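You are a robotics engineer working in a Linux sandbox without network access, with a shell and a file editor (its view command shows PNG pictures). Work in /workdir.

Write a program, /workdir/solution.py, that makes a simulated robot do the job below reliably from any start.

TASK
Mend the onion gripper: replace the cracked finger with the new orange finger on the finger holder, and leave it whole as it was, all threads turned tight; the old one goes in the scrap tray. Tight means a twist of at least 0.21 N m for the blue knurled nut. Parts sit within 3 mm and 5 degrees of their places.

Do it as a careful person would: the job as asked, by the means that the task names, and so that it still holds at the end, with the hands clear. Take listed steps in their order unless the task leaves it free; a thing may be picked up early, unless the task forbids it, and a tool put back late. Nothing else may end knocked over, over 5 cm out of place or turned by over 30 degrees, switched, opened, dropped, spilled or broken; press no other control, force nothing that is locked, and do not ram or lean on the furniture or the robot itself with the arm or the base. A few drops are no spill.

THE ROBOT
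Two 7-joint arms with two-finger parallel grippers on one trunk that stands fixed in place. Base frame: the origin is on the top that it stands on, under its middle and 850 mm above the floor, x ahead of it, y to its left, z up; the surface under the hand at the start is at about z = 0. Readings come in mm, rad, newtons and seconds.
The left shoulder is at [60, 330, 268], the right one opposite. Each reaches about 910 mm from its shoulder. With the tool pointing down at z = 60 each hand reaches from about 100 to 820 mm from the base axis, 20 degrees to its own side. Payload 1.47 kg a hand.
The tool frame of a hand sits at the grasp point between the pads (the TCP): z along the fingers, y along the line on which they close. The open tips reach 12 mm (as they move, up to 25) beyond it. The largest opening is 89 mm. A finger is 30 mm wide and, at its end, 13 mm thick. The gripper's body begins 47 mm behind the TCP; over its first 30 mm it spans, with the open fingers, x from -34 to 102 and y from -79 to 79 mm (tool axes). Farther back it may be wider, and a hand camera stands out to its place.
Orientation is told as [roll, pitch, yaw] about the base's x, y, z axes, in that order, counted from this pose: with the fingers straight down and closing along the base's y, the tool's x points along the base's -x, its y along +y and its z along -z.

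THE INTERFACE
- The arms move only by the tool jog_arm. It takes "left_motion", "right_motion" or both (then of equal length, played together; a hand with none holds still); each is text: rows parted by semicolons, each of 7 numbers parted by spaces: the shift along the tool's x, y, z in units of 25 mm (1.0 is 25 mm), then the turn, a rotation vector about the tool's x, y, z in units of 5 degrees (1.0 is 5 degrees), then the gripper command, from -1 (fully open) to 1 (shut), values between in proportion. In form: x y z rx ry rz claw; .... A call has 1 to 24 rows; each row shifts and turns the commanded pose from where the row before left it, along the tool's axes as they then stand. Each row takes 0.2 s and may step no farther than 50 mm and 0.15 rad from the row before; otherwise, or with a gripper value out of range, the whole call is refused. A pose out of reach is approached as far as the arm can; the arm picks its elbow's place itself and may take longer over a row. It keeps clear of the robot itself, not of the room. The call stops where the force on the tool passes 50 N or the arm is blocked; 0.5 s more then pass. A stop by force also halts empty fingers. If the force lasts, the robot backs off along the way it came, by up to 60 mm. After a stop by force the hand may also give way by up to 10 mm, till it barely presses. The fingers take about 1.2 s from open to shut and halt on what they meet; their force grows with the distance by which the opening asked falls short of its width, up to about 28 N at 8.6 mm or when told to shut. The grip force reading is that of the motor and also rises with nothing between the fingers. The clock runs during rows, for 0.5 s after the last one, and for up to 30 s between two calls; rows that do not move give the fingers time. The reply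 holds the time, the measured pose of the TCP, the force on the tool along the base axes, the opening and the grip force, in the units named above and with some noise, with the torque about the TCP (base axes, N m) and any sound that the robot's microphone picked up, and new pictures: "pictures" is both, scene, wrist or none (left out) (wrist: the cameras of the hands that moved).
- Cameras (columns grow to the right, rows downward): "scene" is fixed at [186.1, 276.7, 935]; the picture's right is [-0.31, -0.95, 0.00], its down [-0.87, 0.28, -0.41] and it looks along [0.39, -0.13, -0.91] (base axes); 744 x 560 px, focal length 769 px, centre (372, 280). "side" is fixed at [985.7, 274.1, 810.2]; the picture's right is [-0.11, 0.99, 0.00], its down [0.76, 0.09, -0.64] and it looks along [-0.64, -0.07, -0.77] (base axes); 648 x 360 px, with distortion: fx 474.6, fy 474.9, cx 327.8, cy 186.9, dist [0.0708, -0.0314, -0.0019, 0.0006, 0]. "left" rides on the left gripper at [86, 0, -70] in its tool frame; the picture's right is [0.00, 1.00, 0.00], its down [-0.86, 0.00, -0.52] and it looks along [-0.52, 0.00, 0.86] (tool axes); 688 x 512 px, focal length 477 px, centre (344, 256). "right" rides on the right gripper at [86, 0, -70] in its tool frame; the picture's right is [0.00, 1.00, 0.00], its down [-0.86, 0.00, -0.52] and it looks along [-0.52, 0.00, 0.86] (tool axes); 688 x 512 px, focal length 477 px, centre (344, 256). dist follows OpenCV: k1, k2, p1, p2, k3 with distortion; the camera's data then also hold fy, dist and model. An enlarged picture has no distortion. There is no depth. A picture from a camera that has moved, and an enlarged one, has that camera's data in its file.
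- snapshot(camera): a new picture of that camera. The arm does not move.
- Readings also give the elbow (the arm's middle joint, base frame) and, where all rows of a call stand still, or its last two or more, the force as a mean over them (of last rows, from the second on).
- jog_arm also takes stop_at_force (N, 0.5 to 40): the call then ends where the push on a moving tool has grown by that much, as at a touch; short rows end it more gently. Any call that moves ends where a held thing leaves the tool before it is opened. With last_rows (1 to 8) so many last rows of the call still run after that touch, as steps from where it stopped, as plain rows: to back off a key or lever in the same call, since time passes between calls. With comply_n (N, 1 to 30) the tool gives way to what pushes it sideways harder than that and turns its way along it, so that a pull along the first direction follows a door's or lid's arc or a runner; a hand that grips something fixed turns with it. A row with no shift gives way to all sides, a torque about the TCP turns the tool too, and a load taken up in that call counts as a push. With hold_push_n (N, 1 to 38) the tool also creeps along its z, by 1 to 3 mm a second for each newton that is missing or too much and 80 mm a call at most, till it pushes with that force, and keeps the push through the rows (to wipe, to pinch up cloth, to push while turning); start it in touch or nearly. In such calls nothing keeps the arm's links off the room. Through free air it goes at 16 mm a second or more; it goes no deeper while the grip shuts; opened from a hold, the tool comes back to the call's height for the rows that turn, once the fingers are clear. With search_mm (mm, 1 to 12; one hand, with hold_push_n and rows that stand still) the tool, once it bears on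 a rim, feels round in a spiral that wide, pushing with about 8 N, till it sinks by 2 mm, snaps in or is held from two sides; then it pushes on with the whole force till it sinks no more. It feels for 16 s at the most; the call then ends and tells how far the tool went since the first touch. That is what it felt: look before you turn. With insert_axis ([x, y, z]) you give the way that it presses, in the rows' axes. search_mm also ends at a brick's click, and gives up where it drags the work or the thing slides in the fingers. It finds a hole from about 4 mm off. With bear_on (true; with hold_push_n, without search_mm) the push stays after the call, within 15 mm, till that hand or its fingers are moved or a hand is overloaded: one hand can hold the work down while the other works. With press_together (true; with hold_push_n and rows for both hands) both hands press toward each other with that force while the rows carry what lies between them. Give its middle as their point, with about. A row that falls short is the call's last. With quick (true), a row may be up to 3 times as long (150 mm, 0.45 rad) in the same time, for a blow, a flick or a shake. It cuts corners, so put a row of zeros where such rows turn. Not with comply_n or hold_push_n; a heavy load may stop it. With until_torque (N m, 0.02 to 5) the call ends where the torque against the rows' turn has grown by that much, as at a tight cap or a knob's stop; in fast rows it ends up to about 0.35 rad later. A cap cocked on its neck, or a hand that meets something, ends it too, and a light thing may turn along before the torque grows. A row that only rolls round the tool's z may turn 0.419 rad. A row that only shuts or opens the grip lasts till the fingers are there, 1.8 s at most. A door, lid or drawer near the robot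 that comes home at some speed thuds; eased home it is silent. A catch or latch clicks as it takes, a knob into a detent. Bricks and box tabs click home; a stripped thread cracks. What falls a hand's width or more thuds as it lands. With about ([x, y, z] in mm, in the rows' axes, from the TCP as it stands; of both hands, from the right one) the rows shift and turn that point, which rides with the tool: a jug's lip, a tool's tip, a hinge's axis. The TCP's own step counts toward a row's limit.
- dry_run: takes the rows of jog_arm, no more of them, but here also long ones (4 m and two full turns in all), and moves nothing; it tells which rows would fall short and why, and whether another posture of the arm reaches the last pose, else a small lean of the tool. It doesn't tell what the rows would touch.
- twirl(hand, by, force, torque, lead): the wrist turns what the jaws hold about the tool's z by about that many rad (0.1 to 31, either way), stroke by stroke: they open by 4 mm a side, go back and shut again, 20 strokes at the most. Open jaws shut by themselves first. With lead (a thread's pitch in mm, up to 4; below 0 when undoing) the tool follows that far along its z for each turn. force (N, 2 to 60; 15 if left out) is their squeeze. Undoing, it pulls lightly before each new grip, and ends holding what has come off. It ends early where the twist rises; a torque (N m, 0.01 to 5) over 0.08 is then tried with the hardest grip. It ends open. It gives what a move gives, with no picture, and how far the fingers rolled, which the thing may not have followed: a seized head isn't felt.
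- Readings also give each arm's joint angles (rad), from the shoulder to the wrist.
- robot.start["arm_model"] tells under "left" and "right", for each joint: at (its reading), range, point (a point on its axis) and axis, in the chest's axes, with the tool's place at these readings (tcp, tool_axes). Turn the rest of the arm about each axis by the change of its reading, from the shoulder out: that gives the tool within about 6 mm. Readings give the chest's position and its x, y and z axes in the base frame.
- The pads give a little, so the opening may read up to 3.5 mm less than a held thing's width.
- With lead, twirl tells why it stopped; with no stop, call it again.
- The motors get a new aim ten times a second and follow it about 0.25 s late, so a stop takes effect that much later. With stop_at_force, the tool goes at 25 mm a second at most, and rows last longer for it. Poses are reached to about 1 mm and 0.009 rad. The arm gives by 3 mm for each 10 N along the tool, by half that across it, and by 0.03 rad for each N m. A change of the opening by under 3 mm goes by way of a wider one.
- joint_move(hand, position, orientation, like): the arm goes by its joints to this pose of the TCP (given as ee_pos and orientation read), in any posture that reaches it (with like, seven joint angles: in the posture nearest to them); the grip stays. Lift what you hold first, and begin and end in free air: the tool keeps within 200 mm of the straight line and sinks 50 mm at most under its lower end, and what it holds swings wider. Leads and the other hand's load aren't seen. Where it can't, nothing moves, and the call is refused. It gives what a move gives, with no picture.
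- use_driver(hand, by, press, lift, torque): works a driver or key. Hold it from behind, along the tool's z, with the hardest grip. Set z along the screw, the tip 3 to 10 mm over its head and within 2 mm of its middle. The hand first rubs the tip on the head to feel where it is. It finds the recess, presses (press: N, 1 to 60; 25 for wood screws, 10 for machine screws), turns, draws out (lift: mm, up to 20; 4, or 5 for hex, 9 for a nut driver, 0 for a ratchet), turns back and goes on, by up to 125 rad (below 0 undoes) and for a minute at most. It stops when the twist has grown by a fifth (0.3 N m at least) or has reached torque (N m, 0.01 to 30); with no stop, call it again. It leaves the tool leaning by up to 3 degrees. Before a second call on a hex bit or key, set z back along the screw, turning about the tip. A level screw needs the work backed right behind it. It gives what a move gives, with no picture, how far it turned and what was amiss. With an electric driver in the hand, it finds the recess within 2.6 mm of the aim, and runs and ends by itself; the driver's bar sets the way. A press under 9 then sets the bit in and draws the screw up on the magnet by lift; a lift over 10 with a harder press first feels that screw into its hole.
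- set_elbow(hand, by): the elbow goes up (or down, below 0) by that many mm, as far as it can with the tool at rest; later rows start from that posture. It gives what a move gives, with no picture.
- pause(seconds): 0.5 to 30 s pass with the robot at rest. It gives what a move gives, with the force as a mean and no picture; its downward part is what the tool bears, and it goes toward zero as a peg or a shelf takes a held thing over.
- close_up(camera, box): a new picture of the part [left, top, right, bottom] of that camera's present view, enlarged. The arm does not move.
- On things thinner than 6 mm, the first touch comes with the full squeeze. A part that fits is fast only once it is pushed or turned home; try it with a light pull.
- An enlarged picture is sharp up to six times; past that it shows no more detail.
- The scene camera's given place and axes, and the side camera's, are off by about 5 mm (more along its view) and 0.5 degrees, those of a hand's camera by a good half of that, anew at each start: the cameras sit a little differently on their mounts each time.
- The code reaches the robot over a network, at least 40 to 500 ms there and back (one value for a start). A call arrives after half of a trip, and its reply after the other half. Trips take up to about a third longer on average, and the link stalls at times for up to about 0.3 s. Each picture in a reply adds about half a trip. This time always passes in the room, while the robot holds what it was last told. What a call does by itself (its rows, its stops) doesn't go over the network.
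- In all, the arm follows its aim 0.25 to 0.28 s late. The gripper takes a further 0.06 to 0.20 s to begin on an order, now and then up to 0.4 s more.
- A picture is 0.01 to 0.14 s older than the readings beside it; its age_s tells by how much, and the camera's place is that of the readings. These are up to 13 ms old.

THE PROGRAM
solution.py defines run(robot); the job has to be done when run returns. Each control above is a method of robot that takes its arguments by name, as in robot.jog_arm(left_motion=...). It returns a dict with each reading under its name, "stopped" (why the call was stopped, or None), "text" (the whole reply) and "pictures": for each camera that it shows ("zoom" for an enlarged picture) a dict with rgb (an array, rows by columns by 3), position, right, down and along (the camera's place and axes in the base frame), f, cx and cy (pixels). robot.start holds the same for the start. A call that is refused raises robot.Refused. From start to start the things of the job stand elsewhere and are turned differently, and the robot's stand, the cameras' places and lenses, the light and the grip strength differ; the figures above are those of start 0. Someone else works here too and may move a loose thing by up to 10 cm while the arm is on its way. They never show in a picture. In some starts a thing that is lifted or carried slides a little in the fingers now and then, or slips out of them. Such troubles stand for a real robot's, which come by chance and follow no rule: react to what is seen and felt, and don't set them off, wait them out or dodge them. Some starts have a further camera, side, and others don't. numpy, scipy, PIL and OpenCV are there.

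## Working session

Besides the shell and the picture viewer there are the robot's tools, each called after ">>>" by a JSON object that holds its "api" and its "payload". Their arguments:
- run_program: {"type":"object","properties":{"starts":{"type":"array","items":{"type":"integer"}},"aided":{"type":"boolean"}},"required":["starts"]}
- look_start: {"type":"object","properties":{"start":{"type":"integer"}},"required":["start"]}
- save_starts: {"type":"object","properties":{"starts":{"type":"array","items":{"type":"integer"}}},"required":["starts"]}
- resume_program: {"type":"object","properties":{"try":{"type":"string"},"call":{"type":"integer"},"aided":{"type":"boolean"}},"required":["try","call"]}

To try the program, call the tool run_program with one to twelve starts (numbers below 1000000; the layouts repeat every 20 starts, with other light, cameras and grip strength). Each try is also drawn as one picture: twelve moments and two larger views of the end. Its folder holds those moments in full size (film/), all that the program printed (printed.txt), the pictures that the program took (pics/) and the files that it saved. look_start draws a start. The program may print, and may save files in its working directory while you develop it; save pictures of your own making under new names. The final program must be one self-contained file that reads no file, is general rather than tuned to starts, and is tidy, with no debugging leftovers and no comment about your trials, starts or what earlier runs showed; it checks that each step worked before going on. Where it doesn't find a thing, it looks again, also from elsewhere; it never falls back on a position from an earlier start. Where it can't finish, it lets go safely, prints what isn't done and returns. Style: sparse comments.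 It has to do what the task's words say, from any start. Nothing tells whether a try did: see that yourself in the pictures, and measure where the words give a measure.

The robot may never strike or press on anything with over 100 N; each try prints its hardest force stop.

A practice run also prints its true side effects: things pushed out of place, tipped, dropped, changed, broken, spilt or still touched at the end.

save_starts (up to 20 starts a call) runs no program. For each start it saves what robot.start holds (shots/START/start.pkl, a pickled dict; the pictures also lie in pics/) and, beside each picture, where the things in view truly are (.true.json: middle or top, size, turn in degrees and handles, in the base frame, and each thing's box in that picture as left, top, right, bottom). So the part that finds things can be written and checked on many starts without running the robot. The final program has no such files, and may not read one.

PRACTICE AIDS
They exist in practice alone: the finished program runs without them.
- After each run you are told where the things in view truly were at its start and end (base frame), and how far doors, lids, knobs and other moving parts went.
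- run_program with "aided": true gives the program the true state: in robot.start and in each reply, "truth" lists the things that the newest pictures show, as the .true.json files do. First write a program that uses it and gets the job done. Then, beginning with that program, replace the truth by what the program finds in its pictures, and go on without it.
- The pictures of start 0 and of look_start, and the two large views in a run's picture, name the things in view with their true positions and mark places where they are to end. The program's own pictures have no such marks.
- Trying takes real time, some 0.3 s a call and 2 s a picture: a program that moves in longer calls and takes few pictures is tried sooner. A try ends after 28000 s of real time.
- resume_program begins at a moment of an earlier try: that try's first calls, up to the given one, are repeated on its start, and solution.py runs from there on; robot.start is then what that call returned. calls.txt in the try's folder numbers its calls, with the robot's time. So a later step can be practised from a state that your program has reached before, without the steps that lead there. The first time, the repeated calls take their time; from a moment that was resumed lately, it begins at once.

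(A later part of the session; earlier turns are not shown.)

```bash
cd /workdir && ls && wc -l src/*.py solution.py && cat src/a_head.py src/b_models.py
```

```text
build.sh
dev.py
lg.sh
lib0.py
mont.py
pics
runs
shots
solution.py
src
start0
t1.py
t2.py
t3.py
t4.py
t5.py
t6.py
t7.py
t8.py
t9.py
tmp
tools_truth.py
   136 src/a_head.py
   198 src/b_models.py
   197 src/c_vision.py
   147 src/d_arm.py
   190 src/e_bench.py
   339 src/f_job.py
    99 src/z_debug.py
  1306 solution.py
  2612 total
"""Mend the onion gripper: nut off, cover off, swap the cracked finger, cover on, nut tight.

Lengths are in mm, angles in degrees unless a name says otherwise. A pose is a 4 x 4 matrix.
"""
from collections import namedtuple
from contextlib import suppress
from functools import lru_cache

import cv2
import numpy as np
from scipy.spatial import ConvexHull
from scipy.spatial.transform import Rotation

UP = np.array([0.0, 0.0, 1.0])
TOOL_DOWN = np.diag([-1.0, 1.0, -1.0])


class Trouble(Exception):
    """A step could not be done."""


class Lost(Trouble):
    """A part is not where it should be."""


# ---------------------------------------------------------------- geometry

def turn(axis, angle):
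    return Rotation.from_rotvec(np.radians(angle) * unit(axis)).as_matrix()


def unit(v):
    v = np.asarray(v, float)
    return v / max(np.linalg.norm(v), 1e-9)


def pose(place=(0, 0, 0), axes=None):
    out = np.eye(4)
    out[:3, 3] = place
    if axes is not None:
        out[:3, :3] = axes
    return out


def flat(x, y, z=0.0, yaw=0.0):
    return pose((x, y, z), turn(UP, yaw))


def apply(frame, points):
    return np.asarray(points, float) @ frame[:3, :3].T + frame[:3, 3]


def inverse(frame):
    return np.linalg.inv(frame)


def shifted(frame, by):
    return pose(frame[:3, 3] + by, frame[:3, :3])


def nudged(frame, step):
    """The frame moved along and turned about its own axes (mm, degrees)."""
    return frame @ pose(step[:3], Rotation.from_rotvec(np.radians(step[3:6])).as_matrix())


def heading(v):
    return np.degrees(np.arctan2(v[1], v[0]))


def wrap(angle):
    return (angle + 180) % 360 - 180


def angle_between(a, b):
    return np.degrees(np.arccos(np.clip(unit(a) @ unit(b), -1, 1)))


def lean(frame):
    return angle_between(frame[:3, 2], UP)


def swing(a, b):
    """The least rotation that takes direction a to direction b."""
    axis = np.cross(a, b)
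    if np.linalg.norm(axis) < 1e-6:
        axis = np.cross(a, [1.0, 0.3, 0.0])
    return turn(axis, angle_between(a, b))


def downward(place, yaw, tilt=0.0):
    """A tool pose that points down; a tilt above 0 lifts the camera's side."""
    return pose(place, turn(UP, yaw) @ TOOL_DOWN @ turn((0, 1, 0), tilt))


def yaw_of(tool):
    return heading(swing(tool[:3, 2], -UP) @ tool[:3, 1]) - 90


def gap(a, b):
    """The level distance between two frames."""
    return np.linalg.norm(a[:2, 3] - b[:2, 3])


class Solid:
    """A convex piece. With a tint, its outline is looked for in pictures."""

    def __init__(self, points, tint=None):
        hull = ConvexHull(points)
        self.points = np.asarray(points, float)[hull.vertices]
        self.planes = np.unique(np.round(hull.equations, 4), axis=0)
        self.tint = tint

    def distance(self, points):
        return (points @ self.planes[:, :3].T + self.planes[:, 3]).max(axis=1)

    def hides(self, eye, points):
        start = self.planes[:, :3] @ eye + self.planes[:, 3]
        rate = (points - eye) @ self.planes[:, :3].T
        cut = -start / np.where(np.abs(rate) < 1e-9, 1e-9, rate)
        enter = np.where(rate < 0, cut, 0).max(axis=1)
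        leave = np.where(rate < 0, 1, cut).min(axis=1)
        return (enter < leave) & (enter < 0.995)


def box(x, y, z, tint=None, rounding=0.0):
    corners = np.array([[a, b, c] for a in x for b in y for c in z], float)
    if not rounding:
        return Solid(corners, tint)
    outward = np.sign(corners - corners.mean(axis=0))
    bulge = [unit([a, b, c]) for a in (0, 1) for b in (0, 1) for c in (0, 1) if a or b or c]
    return Solid(np.vstack([corners + outward * rounding * (b - 1) for b in bulge]), tint)


def drum(radius, z, tint=None, sides=48):
    a = np.linspace(0, 2 * np.pi, sides, endpoint=False)
    return Solid(np.vstack([np.c_[radius * np.cos(a), radius * np.sin(a), np.full(sides, h)] for h in z]), tint)


def moved(solids, frame):
    return [Solid(apply(frame, s.points), s.tint) for s in solids]


def corners(solids):
    return np.vstack([s.points for s in solids])


def skin(solids, spacing=9.0):
    """Points all over the solids."""
    points = [corners(solids)]
    for solid in solids:
        low, high = solid.points.min(axis=0), solid.points.max(axis=0)
        ticks = [np.linspace(a, b, int((b - a) / spacing) + 2) for a, b in zip(low, high)]
        grid = np.stack(np.meshgrid(*ticks), axis=3).reshape(-1, 3)
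        depth = solid.distance(grid)
        points.append(grid[(depth < 0.1) & (depth > -spacing / 2)])
    return np.vstack(points)


def lowest(frame, points):
    return apply(frame, points)[:, 2].min()


# ---------------------------------------------------------------- the hand, in the tool's frame

OPEN = 89.2
WRIST_RING, WRIST_RADIUS = drum(76, (-247, -246), sides=12).points, 90.0


def tip_reach(width):
    """How far the fingertips stand out beyond the TCP."""
    return np.interp(width, (0, 18, 27, 36, 49, 67, 89), (24.6, 25.3, 25.0, 24.4, 23.0, 19.5, 12.0))


def jaws(width):
    tip, inner = tip_reach(width), width / 2
    return [part for s in (-1, 1) for part in (
        box((-15.5, 15.5), (s * (inner - 0.5), s * (inner + 13)), (tip - 62, tip + 0.5)),
        box((-18, 18), (s * (inner + 8), s * (inner + 34)), (-60, tip - 36)))]


@lru_cache(None)
def hand_points(width):
    """Points on the jaws, and points on the body with its camera."""
    side = max(48, width / 2 + 35)
    body = [box((-34, 34), (-side, side), (-100, -47)), box((30, 104), (-25, 25), (-120, -47)),
            box((-58, 50), (-52, 52), (-200, -85))]
    return skin(jaws(width)), skin(body)


# ---------------------------------------------------------------- the things

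# A tint is two weightings of red, green and blue; the lesser sum is high on the piece and low round it.
BLUE, RED = (-0.4, 0.0, 0.4) * 2, (0.3, -0.3, 0.0) * 2
LIGHT, DARK = (0.2, 0.3, 0.2) * 2, (-0.2, -0.3, -0.2) * 2
ORANGE, BROWN = (0.3, 0.0, -0.3, 0.0, 0.6, -0.6), (0.9, -0.1, -0.9, 0.0, 1.8, -1.8)

PALM_TOP, HEAD_TOP, COVER_TOP, LEAD_IN, STUD_TOP = 108.0, 124.0, 141.0, 148.5, 153.0
HOLDER_TOP, TRAY_FLOOR, BLADE, PITCH = 94.0, 4.0, 80.0, 1.25


def finger(tint):
    blade = [[x, side * y, z] for x in (-10, 10) for side in (-1, 1) for y, z in ((7, 0), (7, -10), (1.5, -BLADE))]
    return [box((-14, 14), (-10, 10), (0, 16), tint, 1.5), Solid(blade, tint)]


# Origins: nut and cover under their middles, a finger under its head, the others on the table.
NUT = [drum(14.5, (4.4, 15.6), BLUE), drum(8, (0, 4.4), BLUE, 16)]
COVER = [drum(43, (0, 4), LIGHT, 96), drum(18, (4, 17), sides=24)]
PALM, FOOT = box((-50, 50), (-50, 50), (98, PALM_TOP), DARK), box((-85, 35), (-65, 65), (0, 10))
STAND = [PALM, FOOT, box((-82, -50), (-12, 12), (10, 110)), drum(4, (PALM_TOP, STUD_TOP), sides=12)]
HOLDER = [box((-30, 30), (-30, 30), (0, 6)), box((-18, 18), (-22, 22), (6, HOLDER_TOP))]
TRAY = [box((-75, 75), (-36, 36), (0, 26), RED, 3)]
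TRAY_WALLS = [box((-75, 75), (-36, 36), (0, TRAY_FLOOR)),
              *(box((s * 72, s * 75), (-36, 36), (0, 26)) for s in (-1, 1)),
              *(box((-75, 75), (s * 33, s * 36), (0, 26)) for s in (-1, 1))]
NUT_SEAT, NUT_LOOSE = flat(0, 0, COVER_TOP), flat(0, 0, LEAD_IN)
COVER_SEAT, SPARE_SEAT = flat(0, 0, HEAD_TOP), flat(0, 0, HOLDER_TOP)
SLOTS = [flat(0, 0, 0, a) @ flat(34, 0, PALM_TOP, 90) for a in (0, 90, 180, 270)]

# The jaws close to this width on a piece whose middle is at this height; their tips pass it by depth.
Grip = namedtuple("Grip", "width height depth yaws tilts")
ALL_ROUND = (180, 90, 270, 0, 150, 210, 120, 240, 60, 300, 30, 330)
NUT_GRIPS = [Grip(29.6, 10, 7.5, ALL_ROUND, (0,)), Grip(29.6, 10, 3, ALL_ROUND, (25, -35, -45, -60)),
             Grip(29.6, 10, 10, ALL_ROUND, (-90, -125, -140, 180))]
COVER_GRIPS = [Grip(35.8, 10.5, 4.7, ALL_ROUND, (0,)), Grip(85.5, 2, 8, ALL_ROUND, (-125, -140, 180))]
FINGER_GRIPS = [Grip(27.7, 8, 6, (90, 270), (0,)), Grip(27.7, 8, 2, (90, 270), (-32, -45, -60, -85)),
                Grip(19.7, 8, 2, (0, 180), (-32, -45, -60, -85))]


class Thing:
    """Something on the table. Its seat is its pose in its host's frame, or in the base frame if it has no host."""

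    def __init__(self, name, solids, blocks=None):
        self.name, self.solids, self.blocks = name, solids, blocks or solids
        self.host, self.seat, self.parts = None, None, []

    @property
    def pose(self):
        return self.seat if self.host is None else self.host.pose @ self.seat

    @property
    def top(self):
        """The middle of its top, in the base frame."""
        points = apply(self.pose, corners(s for s in self.model() if s.tint))
        return np.r_[(points.min(axis=0) + points.max(axis=0))[:2] / 2, points[:, 2].max()]

    def put(self, seat, host=None):
        if self.host is not None:
            self.host.parts.remove(self)
        self.seat, self.host = seat, host
        if host is not None:
            host.parts.append(self)

    def correct(self, found):
        self.seat = found if self.host is None else inverse(self.host.pose) @ found

    def model(self):
        return self.solids + [s for part in self.parts for s in moved(part.solids, part.seat)]

    def obstacles(self):
        """Its pieces in the base frame, each drawn out down to the table."""
        pieces = [apply(self.pose, s.points) for s in self.blocks]
        return [Solid(np.vstack([p, p * [1, 1, 0]])) for p in pieces]

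    def guesses(self):
        """The ways in which it may stand, wherever that is."""
        yaws = range(0, 180, 10) if self.seat is None else heading(self.pose[:, 0]) + np.arange(-40, 41, 10)
        return [flat(0, 0, 0, yaw) for yaw in yaws]


class Part(Thing):
    """A thing that is handled. Rests are its turns when it lies free; homes are the seats that it may fall into."""

    def __init__(self, name, solids, grips, rests, lift):
        super().__init__(name, solids)
        self.grips, self.lift, self.homes = grips, lift, []
        self.rests = [pose(-lowest(pose(axes=r), corners(solids)) * UP, r) for r in rests]

    @property
    def bottom(self):
        return lowest(self.pose, corners(self.solids))

    @property
    def fallen(self):
        """Its pose if it rested on the table right below where it is."""
        return flat(*self.top[:2], 0, heading(self.pose[:, 0])) @ self.rests[0]

    def guesses(self):
        return [flat(0, 0, level, yaw) @ rest for level in (0, HEAD_TOP - 6) for rest in self.rests for yaw in range(0, 360, 12)]

    def settle(self, ground):
        if abs(self.bottom - ground) < 4:
            self.seat = shifted(self.seat, (ground - self.bottom) * UP)

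    def grasps(self):
        """Tool poses and widths for taking it, the straightest first."""
        found, floor = [], self.bottom + 1.5
        for grip in self.grips:
            tips = corners(jaws(grip.width))
            back = pose((0, 0, grip.depth - tip_reach(grip.width)))
            for tilt in grip.tilts:
                for yaw in grip.yaws:
                    tool = self.pose @ downward((0, 0, grip.height), yaw, tilt) @ back
                    if abs(tool[2, 1]) < 0.25 and tool[2, 2] < -0.53 and (self.host is None or tilt == 0):
                        found.append((abs(tilt), shifted(tool, max(floor - lowest(tool, tips), 0) * UP), grip.width))
        return [(tool, width) for _, tool, width in sorted(found, key=lambda f: f[0])]


class Finger(Part):
    def __init__(self, name):
        super().__init__(name, finger(ORANGE), FINGER_GRIPS, [turn((1, 0, 0), 84), turn((0, 1, 0), 87)], BLADE + 15)


class RoundPart(Part):
    def __init__(self, name, solids, grips, rests, lift):
        super().__init__(name, solids, grips, [turn((1, 0, 0), angle) for angle in rests], lift)

    def correct(self, found):
        """Its outline doesn't show its turn about its own axis."""
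        super().correct(pose(found[:3, 3], swing(self.pose[:3, 2], found[:3, 2]) @ self.pose[:3, :3]))

    def guesses(self):
        return [flat(0, 0, level, heading(self.pose[:, 0]) + yaw) @ rest for level in (0, HEAD_TOP) for rest in self.rests
                for yaw in range(0, 360, 360 if abs(rest[2, 2]) > 0.9 else 20)]

    def settle(self, ground):
        """Lying level it looks much the same either way up; its height over the ground tells."""
        if abs(self.seat[2, 2]) > 0.98:
            middle, yaw = self.solids[0].points.mean(axis=0), heading(self.seat[:, 0])
            ways = [pose(apply(self.seat, middle), turn(UP, yaw) @ r[:3, :3]) @ pose(-middle) for r in self.rests[:2]]
            misses = [abs(lowest(way, corners(self.solids)) - ground) for way in ways]
            if min(misses) < 4:
                self.seat = ways[int(np.argmin(misses))]
        super().settle(ground)
```

```bash
cd /workdir && cat src/c_vision.py src/d_arm.py
```

```text
# ---------------------------------------------------------------- seeing

class View:
    """A picture and its camera. Mount is the correction of the camera's given place."""

    def __init__(self, picture, mount, tool, width):
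        self.rgb = np.asarray(picture["rgb"], np.float32)
        axes = np.array([picture["right"], picture["down"], picture["along"]], float).T
        self.given = pose(picture["position"], Rotation.from_matrix(axes).as_matrix())
        self.mount = mount
        self.f, self.centre = picture["f"], np.array([picture["cx"], picture["cy"]]) - 0.5
        self.size = np.array(self.rgb.shape[1::-1])
        self.tool = tool
        self.blinds = moved(jaws(width), tool)

    @property
    def camera(self):
        return nudged(self.given, self.mount)

    def project(self, points, camera=None):
        local = apply(inverse(self.camera if camera is None else camera), points)
        return self.f * local[:, :2] / np.maximum(local[:, 2:], 1.0) + self.centre

    def on_level(self, pixels, z):
        camera = self.camera
        pixels = np.atleast_2d(pixels)
        rays = np.c_[(pixels - self.centre) / self.f, np.ones(len(pixels))] @ camera[:3, :3].T
        return camera[:3, 3] + rays * ((z - camera[2, 3]) / np.minimum(rays[:, 2:], -1e-3))

    def shows(self, points, margin=3, hiders=()):
        pixels, eye = self.project(points), self.camera[:3, 3]
        seen = np.all((pixels > margin) & (pixels < self.size - 1 - margin), axis=1)
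        for solid in [*self.blinds, *hiders]:
            seen[seen] = ~solid.hides(eye, points[seen])
        return seen

    def sample(self, pixels):
        grid = np.ascontiguousarray(pixels, np.float32)
        return cv2.remap(self.rgb, grid[..., 0], grid[..., 1], cv2.INTER_CUBIC, borderMode=cv2.BORDER_REPLICATE)


def shade(rgb, tint):
    tint = np.asarray(tint, np.float32)
    return np.minimum(np.sum(rgb * tint[..., :3], axis=-1), np.sum(rgb * tint[..., 3:], axis=-1))


def outline(view, solids, frame, hiders=(), whole=False):
    """Points on the visible outlines of tinted solids: in the solids' frame, with outward normals and tints."""
    eye = apply(inverse(frame), view.camera[:3, 3])
    found = [np.zeros((0, 11))]
    for solid in solids:
        if solid.tint is None:
            continue
        pixels = view.project(apply(frame, solid.points))
        ring = cv2.convexHull(pixels.astype(np.float32), returnPoints=False).ravel()
        ring = np.r_[ring, ring[0]]
        sides = np.diff(pixels[ring], axis=0)
        run = np.r_[0, np.cumsum(np.linalg.norm(sides, axis=1) + 1e-9)]
        at = np.linspace(0, run[-1], int(np.clip(run[-1] / 4, 24, 120)), endpoint=False) + 1e-6
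        side = np.searchsorted(run, at) - 1
        points = np.stack([np.interp(at, run, c) for c in solid.points[ring].T], axis=1)
        normals = sides[side] @ [[0, -1], [1, 0]] / np.diff(run)[side, None]
        normals *= np.sign(np.sum(normals * (pixels[ring[side]] - pixels.mean(axis=0)), axis=1))[:, None]
        seen = np.ones(len(points), bool) if whole else view.shows(apply(frame, points), hiders=hiders)
        for other in solids:
            if other is not solid:
                seen &= ~other.hides(eye, points)
                if other.tint == solid.tint:
                    seen &= ~other.hides(eye, eye + 3 * (points - eye))
        found.append(np.c_[points, normals, np.tile(solid.tint, (len(points), 1))][seen])
    found = np.vstack(found)
    return found[:, :3], found[:, 3:5], found[:, 5:]


def edges(view, pixels, normals, tints, reach):
    """How far along each normal the tint falls most steeply, and whether it does at all."""
    steps = np.arange(-reach - 1.5, reach + 1.6, 0.5)
    line = pixels[:, None] + steps[None, :, None] * normals[:, None]
    across = (normals @ [[0, -1], [1, 0]])[:, None]
    level = shade(sum(view.sample(line + k * across) for k in (-1, 0, 1)) / 3, tints[:, None])
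    fall = level[:, :-4] - level[:, 4:]
    best = np.argmax(fall[:, 1:-1], axis=1) + 1
    a, b, c = (fall[np.arange(len(best)), best + k] for k in (-1, 0, 1))
    fine = np.clip(0.5 * (a - c) / np.minimum(a - 2 * b + c, -1e-6), -1, 1)
    return steps[best + 2] + 0.5 * fine, (b > 6) & (b >= a) & (b >= c)


def fit(views, solids, frame, slack, reaches=(12, 6, 3, 2), hiders=(), pivot=None, mount_slack=None):
    """Fit the outline of solids to the views; return their pose and the share of the outline that lies on edges.

    Slack is how far they may be off along and about the pivot's axes (else the base's).
    With mount_slack the views' common mount is corrected as well.
    """
    pivot = pose(frame[:3, 3]) if pivot is None else pivot
    seat = inverse(pivot) @ frame
    slack = np.r_[slack, np.zeros(6) if mount_slack is None else mount_slack].astype(float)
    free = np.flatnonzero(slack)
    state, share = np.r_[np.zeros(6), views[0].mount], 0.0
    middle = apply(frame, corners(s for s in solids if s.tint).mean(axis=0))
    grain = max(1, *(0.42 * v.f / np.linalg.norm(middle - v.camera[:3, 3]) for v in views))

    def misses(x, marks):
        at = nudged(pivot, x) @ seat
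        return np.concatenate([
            np.sum((v.project(apply(at, p), None if mount_slack is None else nudged(v.given, x[6:])) - q) * n, axis=1)
            for v, p, n, q in marks])

    for reach in np.multiply(reaches, grain):
        at, marks, tried = nudged(pivot, state) @ seat, [], 0
        for view in views:
            points, normals, tints = outline(view, solids, at, hiders)
            tried += len(points)
            if len(points):
                pixels = view.project(apply(at, points))
                offset, found = edges(view, pixels, normals, tints, reach)
                marks.append((view, points[found], normals[found], (pixels + offset[:, None] * normals)[found]))
        if sum(len(m[1]) for m in marks) < 12:
            return at, 0.0
        for _ in range(4):
            miss = misses(state, marks)
            slope = np.stack([(misses(state + 0.01 * np.eye(12)[i], marks) - miss) / 0.01 for i in free], axis=1)
            weight = 0.5 / (1 + (miss / (0.3 * reach)) ** 2)
            state[free] -= np.linalg.solve(slope.T * weight @ slope + np.diag(slack[free] ** -2),
                                           slope.T * weight @ miss + state[free] / slack[free] ** 2)
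        if mount_slack is not None:
            views[0].mount[:] = state[6:]
        share = np.sum(np.abs(misses(state, marks)) < 1.5 * grain) / tried
    return nudged(pivot, state) @ seat, share


def scan(view, solids, frames, count=10):
    """Slide each frame all over its level; return the poses whose outlines best meet edges."""
    tinted = corners(s for s in solids if s.tint)
    middle, across = tinted.mean(axis=0), np.ptp(tinted, axis=0).max()
    height = view.camera[2, 3] - apply(frames[0], middle)[2]
    blur = np.clip(across * view.f / max(height, 50) / 35, 2, 7)
    slopes = {}
    for tint in {s.tint for s in solids if s.tint}:
        slope = np.stack(np.gradient(cv2.GaussianBlur(shade(view.rgb, tint), (0, 0), blur))[::-1], axis=2) * blur
        slopes[tint] = np.pad(slope / (np.linalg.norm(slope, axis=2, keepdims=True) + 4), ((1, 1), (1, 1), (0, 0)))
    columns, rows = (np.arange(0, n, 1.5 * blur) for n in view.size)
    tiles = [np.stack(np.meshgrid(c, r), axis=2).reshape(-1, 2)
             for c in np.array_split(columns, 3) for r in np.array_split(rows, 2)]
    to_camera, best = inverse(view.camera), []
    for frame in frames:
        centre = apply(frame, middle)
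        for tile in tiles:
            places = view.on_level(tile, centre[2])
            origin = view.on_level(tile.mean(axis=0), centre[2])[0]
            at = shifted(frame, origin - centre)
            points, normals, tints = outline(view, solids, at, whole=True)
            pick = np.linspace(0, len(points) - 1, min(len(points), 24 if across < 40 else 80)).astype(int)
            local = np.float32(apply(to_camera @ at, points[pick]))[:, None] + np.float32((places - origin) @ to_camera[:3, :3].T)
            pixels = np.clip(view.f * local[..., :2] / local[..., 2:] + view.centre + 1.5, 0, view.size + 1).astype(int)
            score = -sum(slopes[tuple(tints[k])][p[:, 1], p[:, 0]] @ normals[k] for k, p in zip(pick, pixels))
            for _ in range(2):
                k = np.argmax(score)
                best.append((score[k] / len(pick), places[k], shifted(frame, places[k] - centre)))
                score[np.linalg.norm(places - places[k], axis=1) < 25] = -np.inf
    kept = []
    for _, place, frame in sorted(best, key=lambda b: -b[0]):
        if len(kept) < count and sum(np.linalg.norm(place - other) < 25 for other, _ in kept) < 4:
            kept.append((place, frame))
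    return [frame for _, frame in kept]


def disc(radius):
    return cv2.getStructuringElement(cv2.MORPH_ELLIPSE, (2 * int(radius) + 1,) * 2)


def open_table(views, solids, middle, cell=2.0, half=420):
    """Bare spots and how far each is from the table's edge. The table is the smooth ground between the solids."""
    ticks = np.arange(-half, half, cell)
    places = np.dstack([*np.meshgrid(middle[0] + ticks, middle[1] + ticks), np.zeros((len(ticks),) * 2)])
    seen, rough = np.zeros((2, *places.shape[:2]), bool)
    for view in views:
        clear = np.zeros(view.size[::-1], np.uint8)
        clear[4:-4, 4:-4] = 1
        for solid in [*solids, *view.blinds]:
            shape = cv2.convexHull(np.clip(view.project(solid.points), -3000, 3000).astype(np.int32))
            cv2.polylines(cv2.fillConvexPoly(clear, shape, 0), [shape], True, 0, 16)
        tone = cv2.GaussianBlur(np.log(view.rgb + 20), (0, 0), 1.5)
        slope = np.hypot(*np.gradient(tone, axis=(0, 1))).mean(axis=2)
        grid = np.float32(view.project(places.reshape(-1, 3))).reshape(*seen.shape, 2)
        here = cv2.remap(clear, grid, None, cv2.INTER_NEAREST) > 0
        seen |= here
        rough |= here & (cv2.remap(cv2.dilate(slope, np.ones((3, 3))), grid, None, cv2.INTER_LINEAR) > 0.02)
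    room = cv2.distanceTransform(np.pad(np.uint8(seen & ~rough), 1), cv2.DIST_L2, 5)[1:-1, 1:-1] * cell
    feet = np.vstack([s.points[s.points[:, 2] < 5, :2] for s in solids])
    between = cv2.fillConvexPoly(np.zeros(seen.shape, np.uint8), cv2.convexHull(np.int32((feet - middle[:2] + half) / cell)), 1)
    labels = cv2.connectedComponents(np.uint8(room > 16))[1]
    table = np.isin(labels, labels[(cv2.dilate(between, np.ones((9, 9))) > 0) & (labels > 0)])
    rim = cv2.convexHull(np.float32(places[cv2.dilate(np.uint8(table), disc(14 / cell)) > 0][:, :2].tolist() + feet.tolist()))
    spots = places[::5, ::5][(table & (room > 22))[::5, ::5]]
    return spots, np.array([cv2.pointPolygonTest(rim, tuple(p[:2]), True) for p in spots])


# ---------------------------------------------------------------- the arm

class Arm:
    """One arm. Aim is the commanded pose of its tool; parts holds what is in its jaws."""

    def __init__(self, robot, side):
        self.robot, self.side, self.reply = robot, side, robot.start
        self.sign = 1 if side == "left" else -1
        self.shoulder = np.array([60.0, 330.0 * self.sign, 268.0])
        self.aim, self.opening = self.pose, OPEN
        self.mount, self.parts, self.held_width = np.zeros(6), [], 0.0

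    def reading(self, name):
        return self.reply[f"{self.side}_{name}"]

    @property
    def pose(self):
        return pose(self.reading("ee_pos"), Rotation.from_euler("xyz", self.reading("orientation")).as_matrix() @ TOOL_DOWN)

    @property
    def width(self):
        return self.reading("width")

    @property
    def wrist(self):
        return self.sign * np.degrees(self.reading("joint angles")[6])

    def azimuth(self, tool):
        return heading(tool[:3, 3] - self.shoulder)

    def roll(self, tool):
        """About where the wrist's last joint stands with the tool in this pose."""
        return wrap(yaw_of(tool) - self.azimuth(tool) + 180)

    def rolled(self, place, roll):
        return downward(place, roll - 180 + self.azimuth(pose(place)))

    def within_reach(self, place):
        """The nearest place at that height which the tool reaches pointing down."""
        out = (place - self.shoulder) * [1, 1, 0]
        far = 66 + np.sqrt(635 ** 2 - (place[2] - 21) ** 2)
        return place + unit(out) * (np.clip(np.linalg.norm(out), 200, far) - np.linalg.norm(out))

    def path(self, stops, step=40.0, turn_step=8.0):
        """Poses along straight lines through the stops; the wrist turns the way that its range allows."""
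        poses, a = [], self.aim
        roll = self.wrist + wrap(self.roll(a) - self.wrist)
        for b in stops:
            spin = self.roll(b) - roll + wrap(self.azimuth(b) - self.azimuth(a))
            leans = [Rotation.from_matrix(turn(UP, -yaw_of(t)) @ t[:3, :3] @ TOOL_DOWN).as_rotvec() for t in (a, b)]
            angle = np.hypot(spin, np.degrees(np.linalg.norm(leans[1] - leans[0])))
            count = int(max(np.linalg.norm(b[:3, 3] - a[:3, 3]) / step, angle / turn_step)) + 1
            for share in np.arange(1, count + 1) / count:
                leaning = Rotation.from_rotvec(leans[0] + share * (leans[1] - leans[0])).as_matrix()
                axes = turn(UP, yaw_of(a) + share * spin) @ leaning @ TOOL_DOWN
                poses.append(pose(a[:3, 3] + share * (b[:3, 3] - a[:3, 3]), axes))
            a, roll = b, self.roll(b)
        return poses

    def motion(self, poses):
        rows = []
        for a, b in zip([self.aim, *poses], poses):
            step = inverse(a) @ b
            row = [*step[:3, 3] / 25, *Rotation.from_matrix(step[:3, :3]).as_rotvec(degrees=True) / 5, 1 - 2 * self.opening / OPEN]
            rows.append(" ".join(f"{v:.5f}" for v in row))
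        return {f"{self.side}_motion": "; ".join(rows)}

    def reaches(self, stops):
        poses = self.path(stops, 150, 45)
        return "fall short" not in self.robot.dry_run(**self.motion(poses))["text"]

    def follow(self, poses, **options):
        """Play the poses; return whether they were played to the end."""
        for first in range(0, len(poses), 24):
            batch = poses[first:first + 24]
            self.reply = self.robot.jog_arm(**self.motion(batch), **options)
            stopped = self.reply["stopped"]
            if stopped and "on the row's line" in self.reply["text"]:
                self.aim = self.nearest_on([self.aim, *batch])
            elif stopped or "hold_push_n" in options:
                self.aim = self.pose
            else:
                self.aim = batch[-1]
            if self.parts and (self.width < self.held_width - 6 or "left the tool" in (stopped or "")):
                part = self.parts[0]
                part.put(part.fallen)
                raise Lost(f"the {part.name} slipped out of the jaws")
            if stopped:
                return False
        return True

    def nearest_on(self, poses):
        now = self.pose
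        steps = [np.r_[d[:3, 3], Rotation.from_matrix(d[:3, :3]).as_rotvec(degrees=True)]
                 for d in (inverse(a) @ b for a, b in zip(poses, poses[1:]))]
        along = [nudged(a, share * step) for a, step in zip(poses, steps) for share in np.linspace(0, 1, 21)]
        return min(along, key=lambda t: np.linalg.norm((t - now) * [50, 50, 50, 1]))

    def move(self, *stops, step=40.0):
        if not self.follow(self.path(stops, step)):
            raise Trouble(f"the arm was stopped: {self.reply['stopped']}")

    def feel(self, goal, force=4.0, step=4.0):
        """Move gently; return whether the goal was reached without a touch."""
        return self.follow(self.path([goal], step, 1.5), stop_at_force=force)

    def rise(self, height, force=12.0):
        return self.feel(shifted(self.aim, height * UP), force, 5.0)

    def descend(self, goal, stages, point=(0, 0, 0)):
        """Come down over the goal by stages, steering a point of the tool onto its line. False at a touch."""
        error = np.zeros(3)
        for height in stages:
            if not self.feel(shifted(goal, height * UP - error)):
                return False
            miss = apply(self.pose, point) - apply(goal, point) - height * UP
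            error += miss * [0.8, 0.8, 0.5]
        return True

    def grip(self, opening):
        self.opening = min(opening, OPEN)
        self.follow([self.aim])

    def hold(self, part):
        part.put(inverse(self.pose) @ part.pose, self)
        self.held_width = self.width

    def screw(self, angle, **options):
        """Roll about the tool's z, clockwise from above if above 0, following the thread's lead."""
        count = int(abs(angle) / 23) + 1
        steps = [(0, 0, PITCH * a / 360, 0, 0, a) for a in np.arange(1, count + 1) * angle / count]
        return self.follow([nudged(self.aim, np.array(step)) for step in steps], **options)

    def wind(self, roll):
        """Roll the open hand till the wrist's last joint stands there."""
        angle = self.wrist - roll
        count = int(abs(angle) / 23) + 1
        self.follow([self.aim @ flat(0, 0, 0, a) for a in np.arange(1, count + 1) * angle / count])

    def raise_elbow(self):
        self.reply = self.robot.set_elbow(hand=self.side, by=300)

    def look(self):
        self.reply = {**self.reply, **self.robot.snapshot(camera=self.side)}
        return View(self.reply["pictures"][self.side], self.mount, self.pose, self.width)
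```

```bash
cd /workdir && cat src/e_bench.py
```

```text
# ---------------------------------------------------------------- the bench

LEVEL_SLACK, FREE_SLACK = (8, 8, 0, 0, 0, 6), (8, 8, 8, 8, 8, 8)
SURE, CLEAR_HEIGHT, ROLL_LIMIT = 0.6, 175.0, 160.0


class Bench:
    """What is known of the things on the table, and how to look for them."""

    def __init__(self, robot):
        self.robot, self.arm = robot, Arm(robot, "left")
        self.stand, self.holder = Thing("onion gripper", STAND), Thing("finger holder", HOLDER)
        self.tray = Thing("scrap tray", TRAY, TRAY_WALLS)
        self.nut = RoundPart("nut", NUT, NUT_GRIPS, (0, 180, 90), 20)
        self.cover = RoundPart("cover", COVER, COVER_GRIPS, (0, 180), 45)
        self.fingers, self.new = [Finger("finger") for _ in SLOTS], Finger("new finger")
        for part, seat in zip([self.nut, self.cover, *self.fingers], [NUT_SEAT, COVER_SEAT, *SLOTS]):
            part.put(seat, self.stand)
        self.new.put(SPARE_SEAT, self.holder)
        self.nut.homes, self.cover.homes = [(NUT_LOOSE, self.stand)], [(COVER_SEAT, self.stand)]
        self.old = self.slot = self.spots = self.margins = None

    def things(self, but=None):
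        """The things whose places are known, but for one and what sits in it."""
        wholes = [self.stand, self.holder, self.tray, self.nut, self.cover, self.new, *self.fingers]
        wholes = [t for t in wholes if t.host is None and t.seat is not None and t is not but]
        return wholes + [part for t in wholes for part in t.parts if part is not but]

    def hiders(self, but):
        return [s for t in self.things(but) + self.arm.parts for s in moved(t.blocks, t.pose)]

    def obstacles(self, but=None):
        return [s for t in self.things(but) for s in t.obstacles()]

    def ground(self, part):
        """The height of what lies under the part."""
        below = [part.top * (1, 1, 0) + UP]
        return max([s.points[:, 2].max() for s in self.obstacles(part) if s.distance(below)[0] < 0], default=0.0)

    def has_room(self, tool, width, obstacles, room):
        """Whether hand and wrist are clear with the tool in this pose, and the arm gets there."""
        tips, body = (apply(tool, points) for points in hand_points(round(width)))
        wrist = apply(tool, WRIST_RING)
        if abs(self.arm.roll(tool)) > ROLL_LIMIT or body[:, 2].min() < 3 or wrist[:, 2].min() < WRIST_RADIUS:
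            return False
        needs = ((tips, room), (body, max(room, 5)), (wrist, WRIST_RADIUS))
        return (all(s.distance(points).min() > need for points, need in needs for s in obstacles)
                and self.arm.reaches([*self.route(tool), tool]))

    def hang(self, tool):
        """How far the hand and its load reach below the TCP."""
        points = [*hand_points(30)] + [apply(part.seat, corners(part.solids)) for part in self.arm.parts]
        return tool[2, 3] - lowest(tool, np.vstack(points))

    def route(self, goal):
        """Up, across and down to the goal, but no lower than what clears everything."""
        start = self.arm.aim
        level = CLEAR_HEIGHT + max(self.hang(start), self.hang(goal))
        return [shifted(t, max(level - t[2, 3], 0) * UP) for t in (start, goal)]

    def travel(self, goal):
        self.arm.move(*self.route(goal), step=25 if self.arm.parts else 40)
        if angle_between(goal[:3, 2], -UP) > 15:
            self.arm.raise_elbow()

    def look_from(self, place, roll):
        self.travel(self.arm.rolled(self.arm.within_reach(np.asarray(place, float)), np.clip(roll, -155, 155)))
        return self.arm.look()

    def look_at(self, thing, height, roll):
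        return self.look_from(thing.top + height * UP, roll)

    def vantages(self, middle):
        """Wide views of a place, then of its surroundings."""
        for offset in ((0, 0), (0, -200), (0, 200), (150, 0), (-150, 0), (0, -400)):
            place = np.r_[middle[:2] + offset, 350]
            for roll in (85, -95):
                yield self.look_from(place + 90 * self.arm.rolled(place, roll)[:3, 0], roll)

    def refit(self, thing, views, reaches=(12, 6, 3, 2)):
        """Correct the thing's place by the views; return whether they show it there."""
        found, share = fit(views, thing.model(), thing.pose, LEVEL_SLACK, reaches, self.hiders(thing))
        if share > SURE:
            thing.correct(found)
        return share > SURE

    def measure(self, part):
        """Fit a part, free in all ways, to two new views; return whether they show it there."""
        roll = self.arm.roll(self.arm.aim)
        views = [self.look_at(part, 120, r) for r in (roll, roll - np.copysign(120, roll))]
        if part.host is self.stand:
            self.refit(self.stand, views)
        found, share = fit(views, part.solids, part.pose, FREE_SLACK, (20, 12, 6, 3, 2), self.hiders(part))
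        if share > SURE:
            part.correct(found)
            if part.host is None:
                part.settle(self.ground(part))
        return share > SURE

    def spot(self, thing, view):
        """Look for the thing all over one view."""
        model, hiders, before, tried = thing.model(), self.hiders(thing), thing.seat, []
        fits = [fit([view], model, guess, (8, 8, 8, 0, 0, 6), hiders=hiders) for guess in scan(view, model, thing.guesses())]
        for found, share in sorted(fits, key=lambda f: -f[1]):
            if isinstance(thing, Part):
                thing.put(found)
                if share > 0.45 and abs(thing.bottom - self.ground(thing)) < 35 and sum(gap(found, t) < 25 for t in tried) < 2:
                    tried.append(found)
                    if self.measure(thing):
                        return True
                thing.put(before)
            elif share > SURE and all(gap(found, t.pose) > 45 for t in self.things(thing)):
                thing.put(shifted(found, -found[2, 3] * UP))
                return True
        return False

    def search(self, thing):
        known = [t.top for t in (thing, self.stand) if t.seat is not None]
        for view in self.vantages(known[0] if known else self.arm.shoulder + (450, 0, 0)):
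            if self.spot(thing, view):
                return view
        raise Trouble(f"the {thing.name} was not found")

    def locate(self, thing, height, roll):
        """Measure the thing from near; search for it if it is no longer there."""
        for aside in (0, 0, 70, -70, 140):
            view = self.look_at(thing, height, wrap(roll + aside))
            if self.refit(thing, [view]):
                return view
            if not self.spot(thing, view):
                self.search(thing)
        raise Trouble(f"the {thing.name} could not be measured")

    def find(self, part):
        """Look for a part that has left the hand: where it should be, in the seats near by, then all round."""
        fallen = part.fallen
        for seat, host in [(part.seat, part.host)] + [(s, h) for s, h in part.homes if gap(h.pose @ s, fallen) < 60]:
            part.put(seat, host)
            if self.measure(part):
                return
        part.put(fallen)
        self.search(part)

    def calibrate(self):
        """Measure the stand from all round, and with it how the camera sits on the hand."""
        for _ in range(3):
            self.arm.mount[:] = 0
            if self.stand.seat is None or not self.spot(self.stand, self.look_at(self.stand, 170, 100)):
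                self.search(self.stand)
            views = [self.look_at(self.stand, height, roll) for height, roll in ((150, 100), (60, 10), (105, -80), (45, -150))]
            found, share = fit(views, self.stand.model(), self.stand.pose, LEVEL_SLACK, (16, 9, 5, 3, 2, 2),
                               mount_slack=(2, 2, 5, 0.4, 0.4, 0.4))
            if share > SURE:
                turns = [found @ flat(0, 0, 0, a) for a in (0, 90, 180, 270)]
                foot = [Solid(FOOT.points, DARK), Solid(PALM.points), *STAND[2:]]
                self.stand.put(max(turns, key=lambda t: fit(views, foot, t, (1, 1, 0, 0, 0, 0), (4, 3))[1]))
                return
        raise Trouble("the onion gripper could not be measured")

    def survey(self):
        """Find the stand, the holder, the tray and the bare parts of the table."""
        arm = self.arm
        for camera in (arm.side, "scene"):
            if self.spot(self.stand, View(self.robot.start["pictures"][camera], arm.mount, arm.pose, arm.width)):
                break
        self.calibrate()
        views = [self.look_at(self.stand, 200, 85)]
        for thing in (self.holder, self.tray):
            if not self.spot(thing, views[0]):
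                views.append(self.search(thing))
        middle = np.mean([t.top for t in (self.stand, self.holder, self.tray)], axis=0) * (1, 1, 0)
        views += [self.look_from(middle + (0, -90, 350), roll) for roll in (85, -70)]
        for thing in (self.holder, self.tray):
            self.refit(thing, views)
        self.spots, self.margins = open_table(views, self.hiders(None), middle)

    def find_cracked(self):
        """The cracked finger is the one that has lost its orange."""
        views = [self.locate(self.stand, 130, roll) for roll in (0, 90)]
        patch = np.array([[x, y, 16] for x in (-8, 0, 8) for y in (-5, 0, 5)])
        shades = [max(np.median(shade(v.sample(v.project(apply(f.pose, patch))[None]), ORANGE)) for v in views)
                  for f in self.fingers]
        if min(shades) > 0.7 * np.median(shades):
            raise Trouble("no finger looks cracked")
        self.old = self.fingers[int(np.argmin(shades))]
        self.old.name, self.old.solids, self.slot = "cracked finger", finger(BROWN), self.old.seat
        self.old.homes = [(self.slot, self.stand)]
        self.new.homes = [(self.slot, self.stand), (SPARE_SEAT, self.holder)]
```

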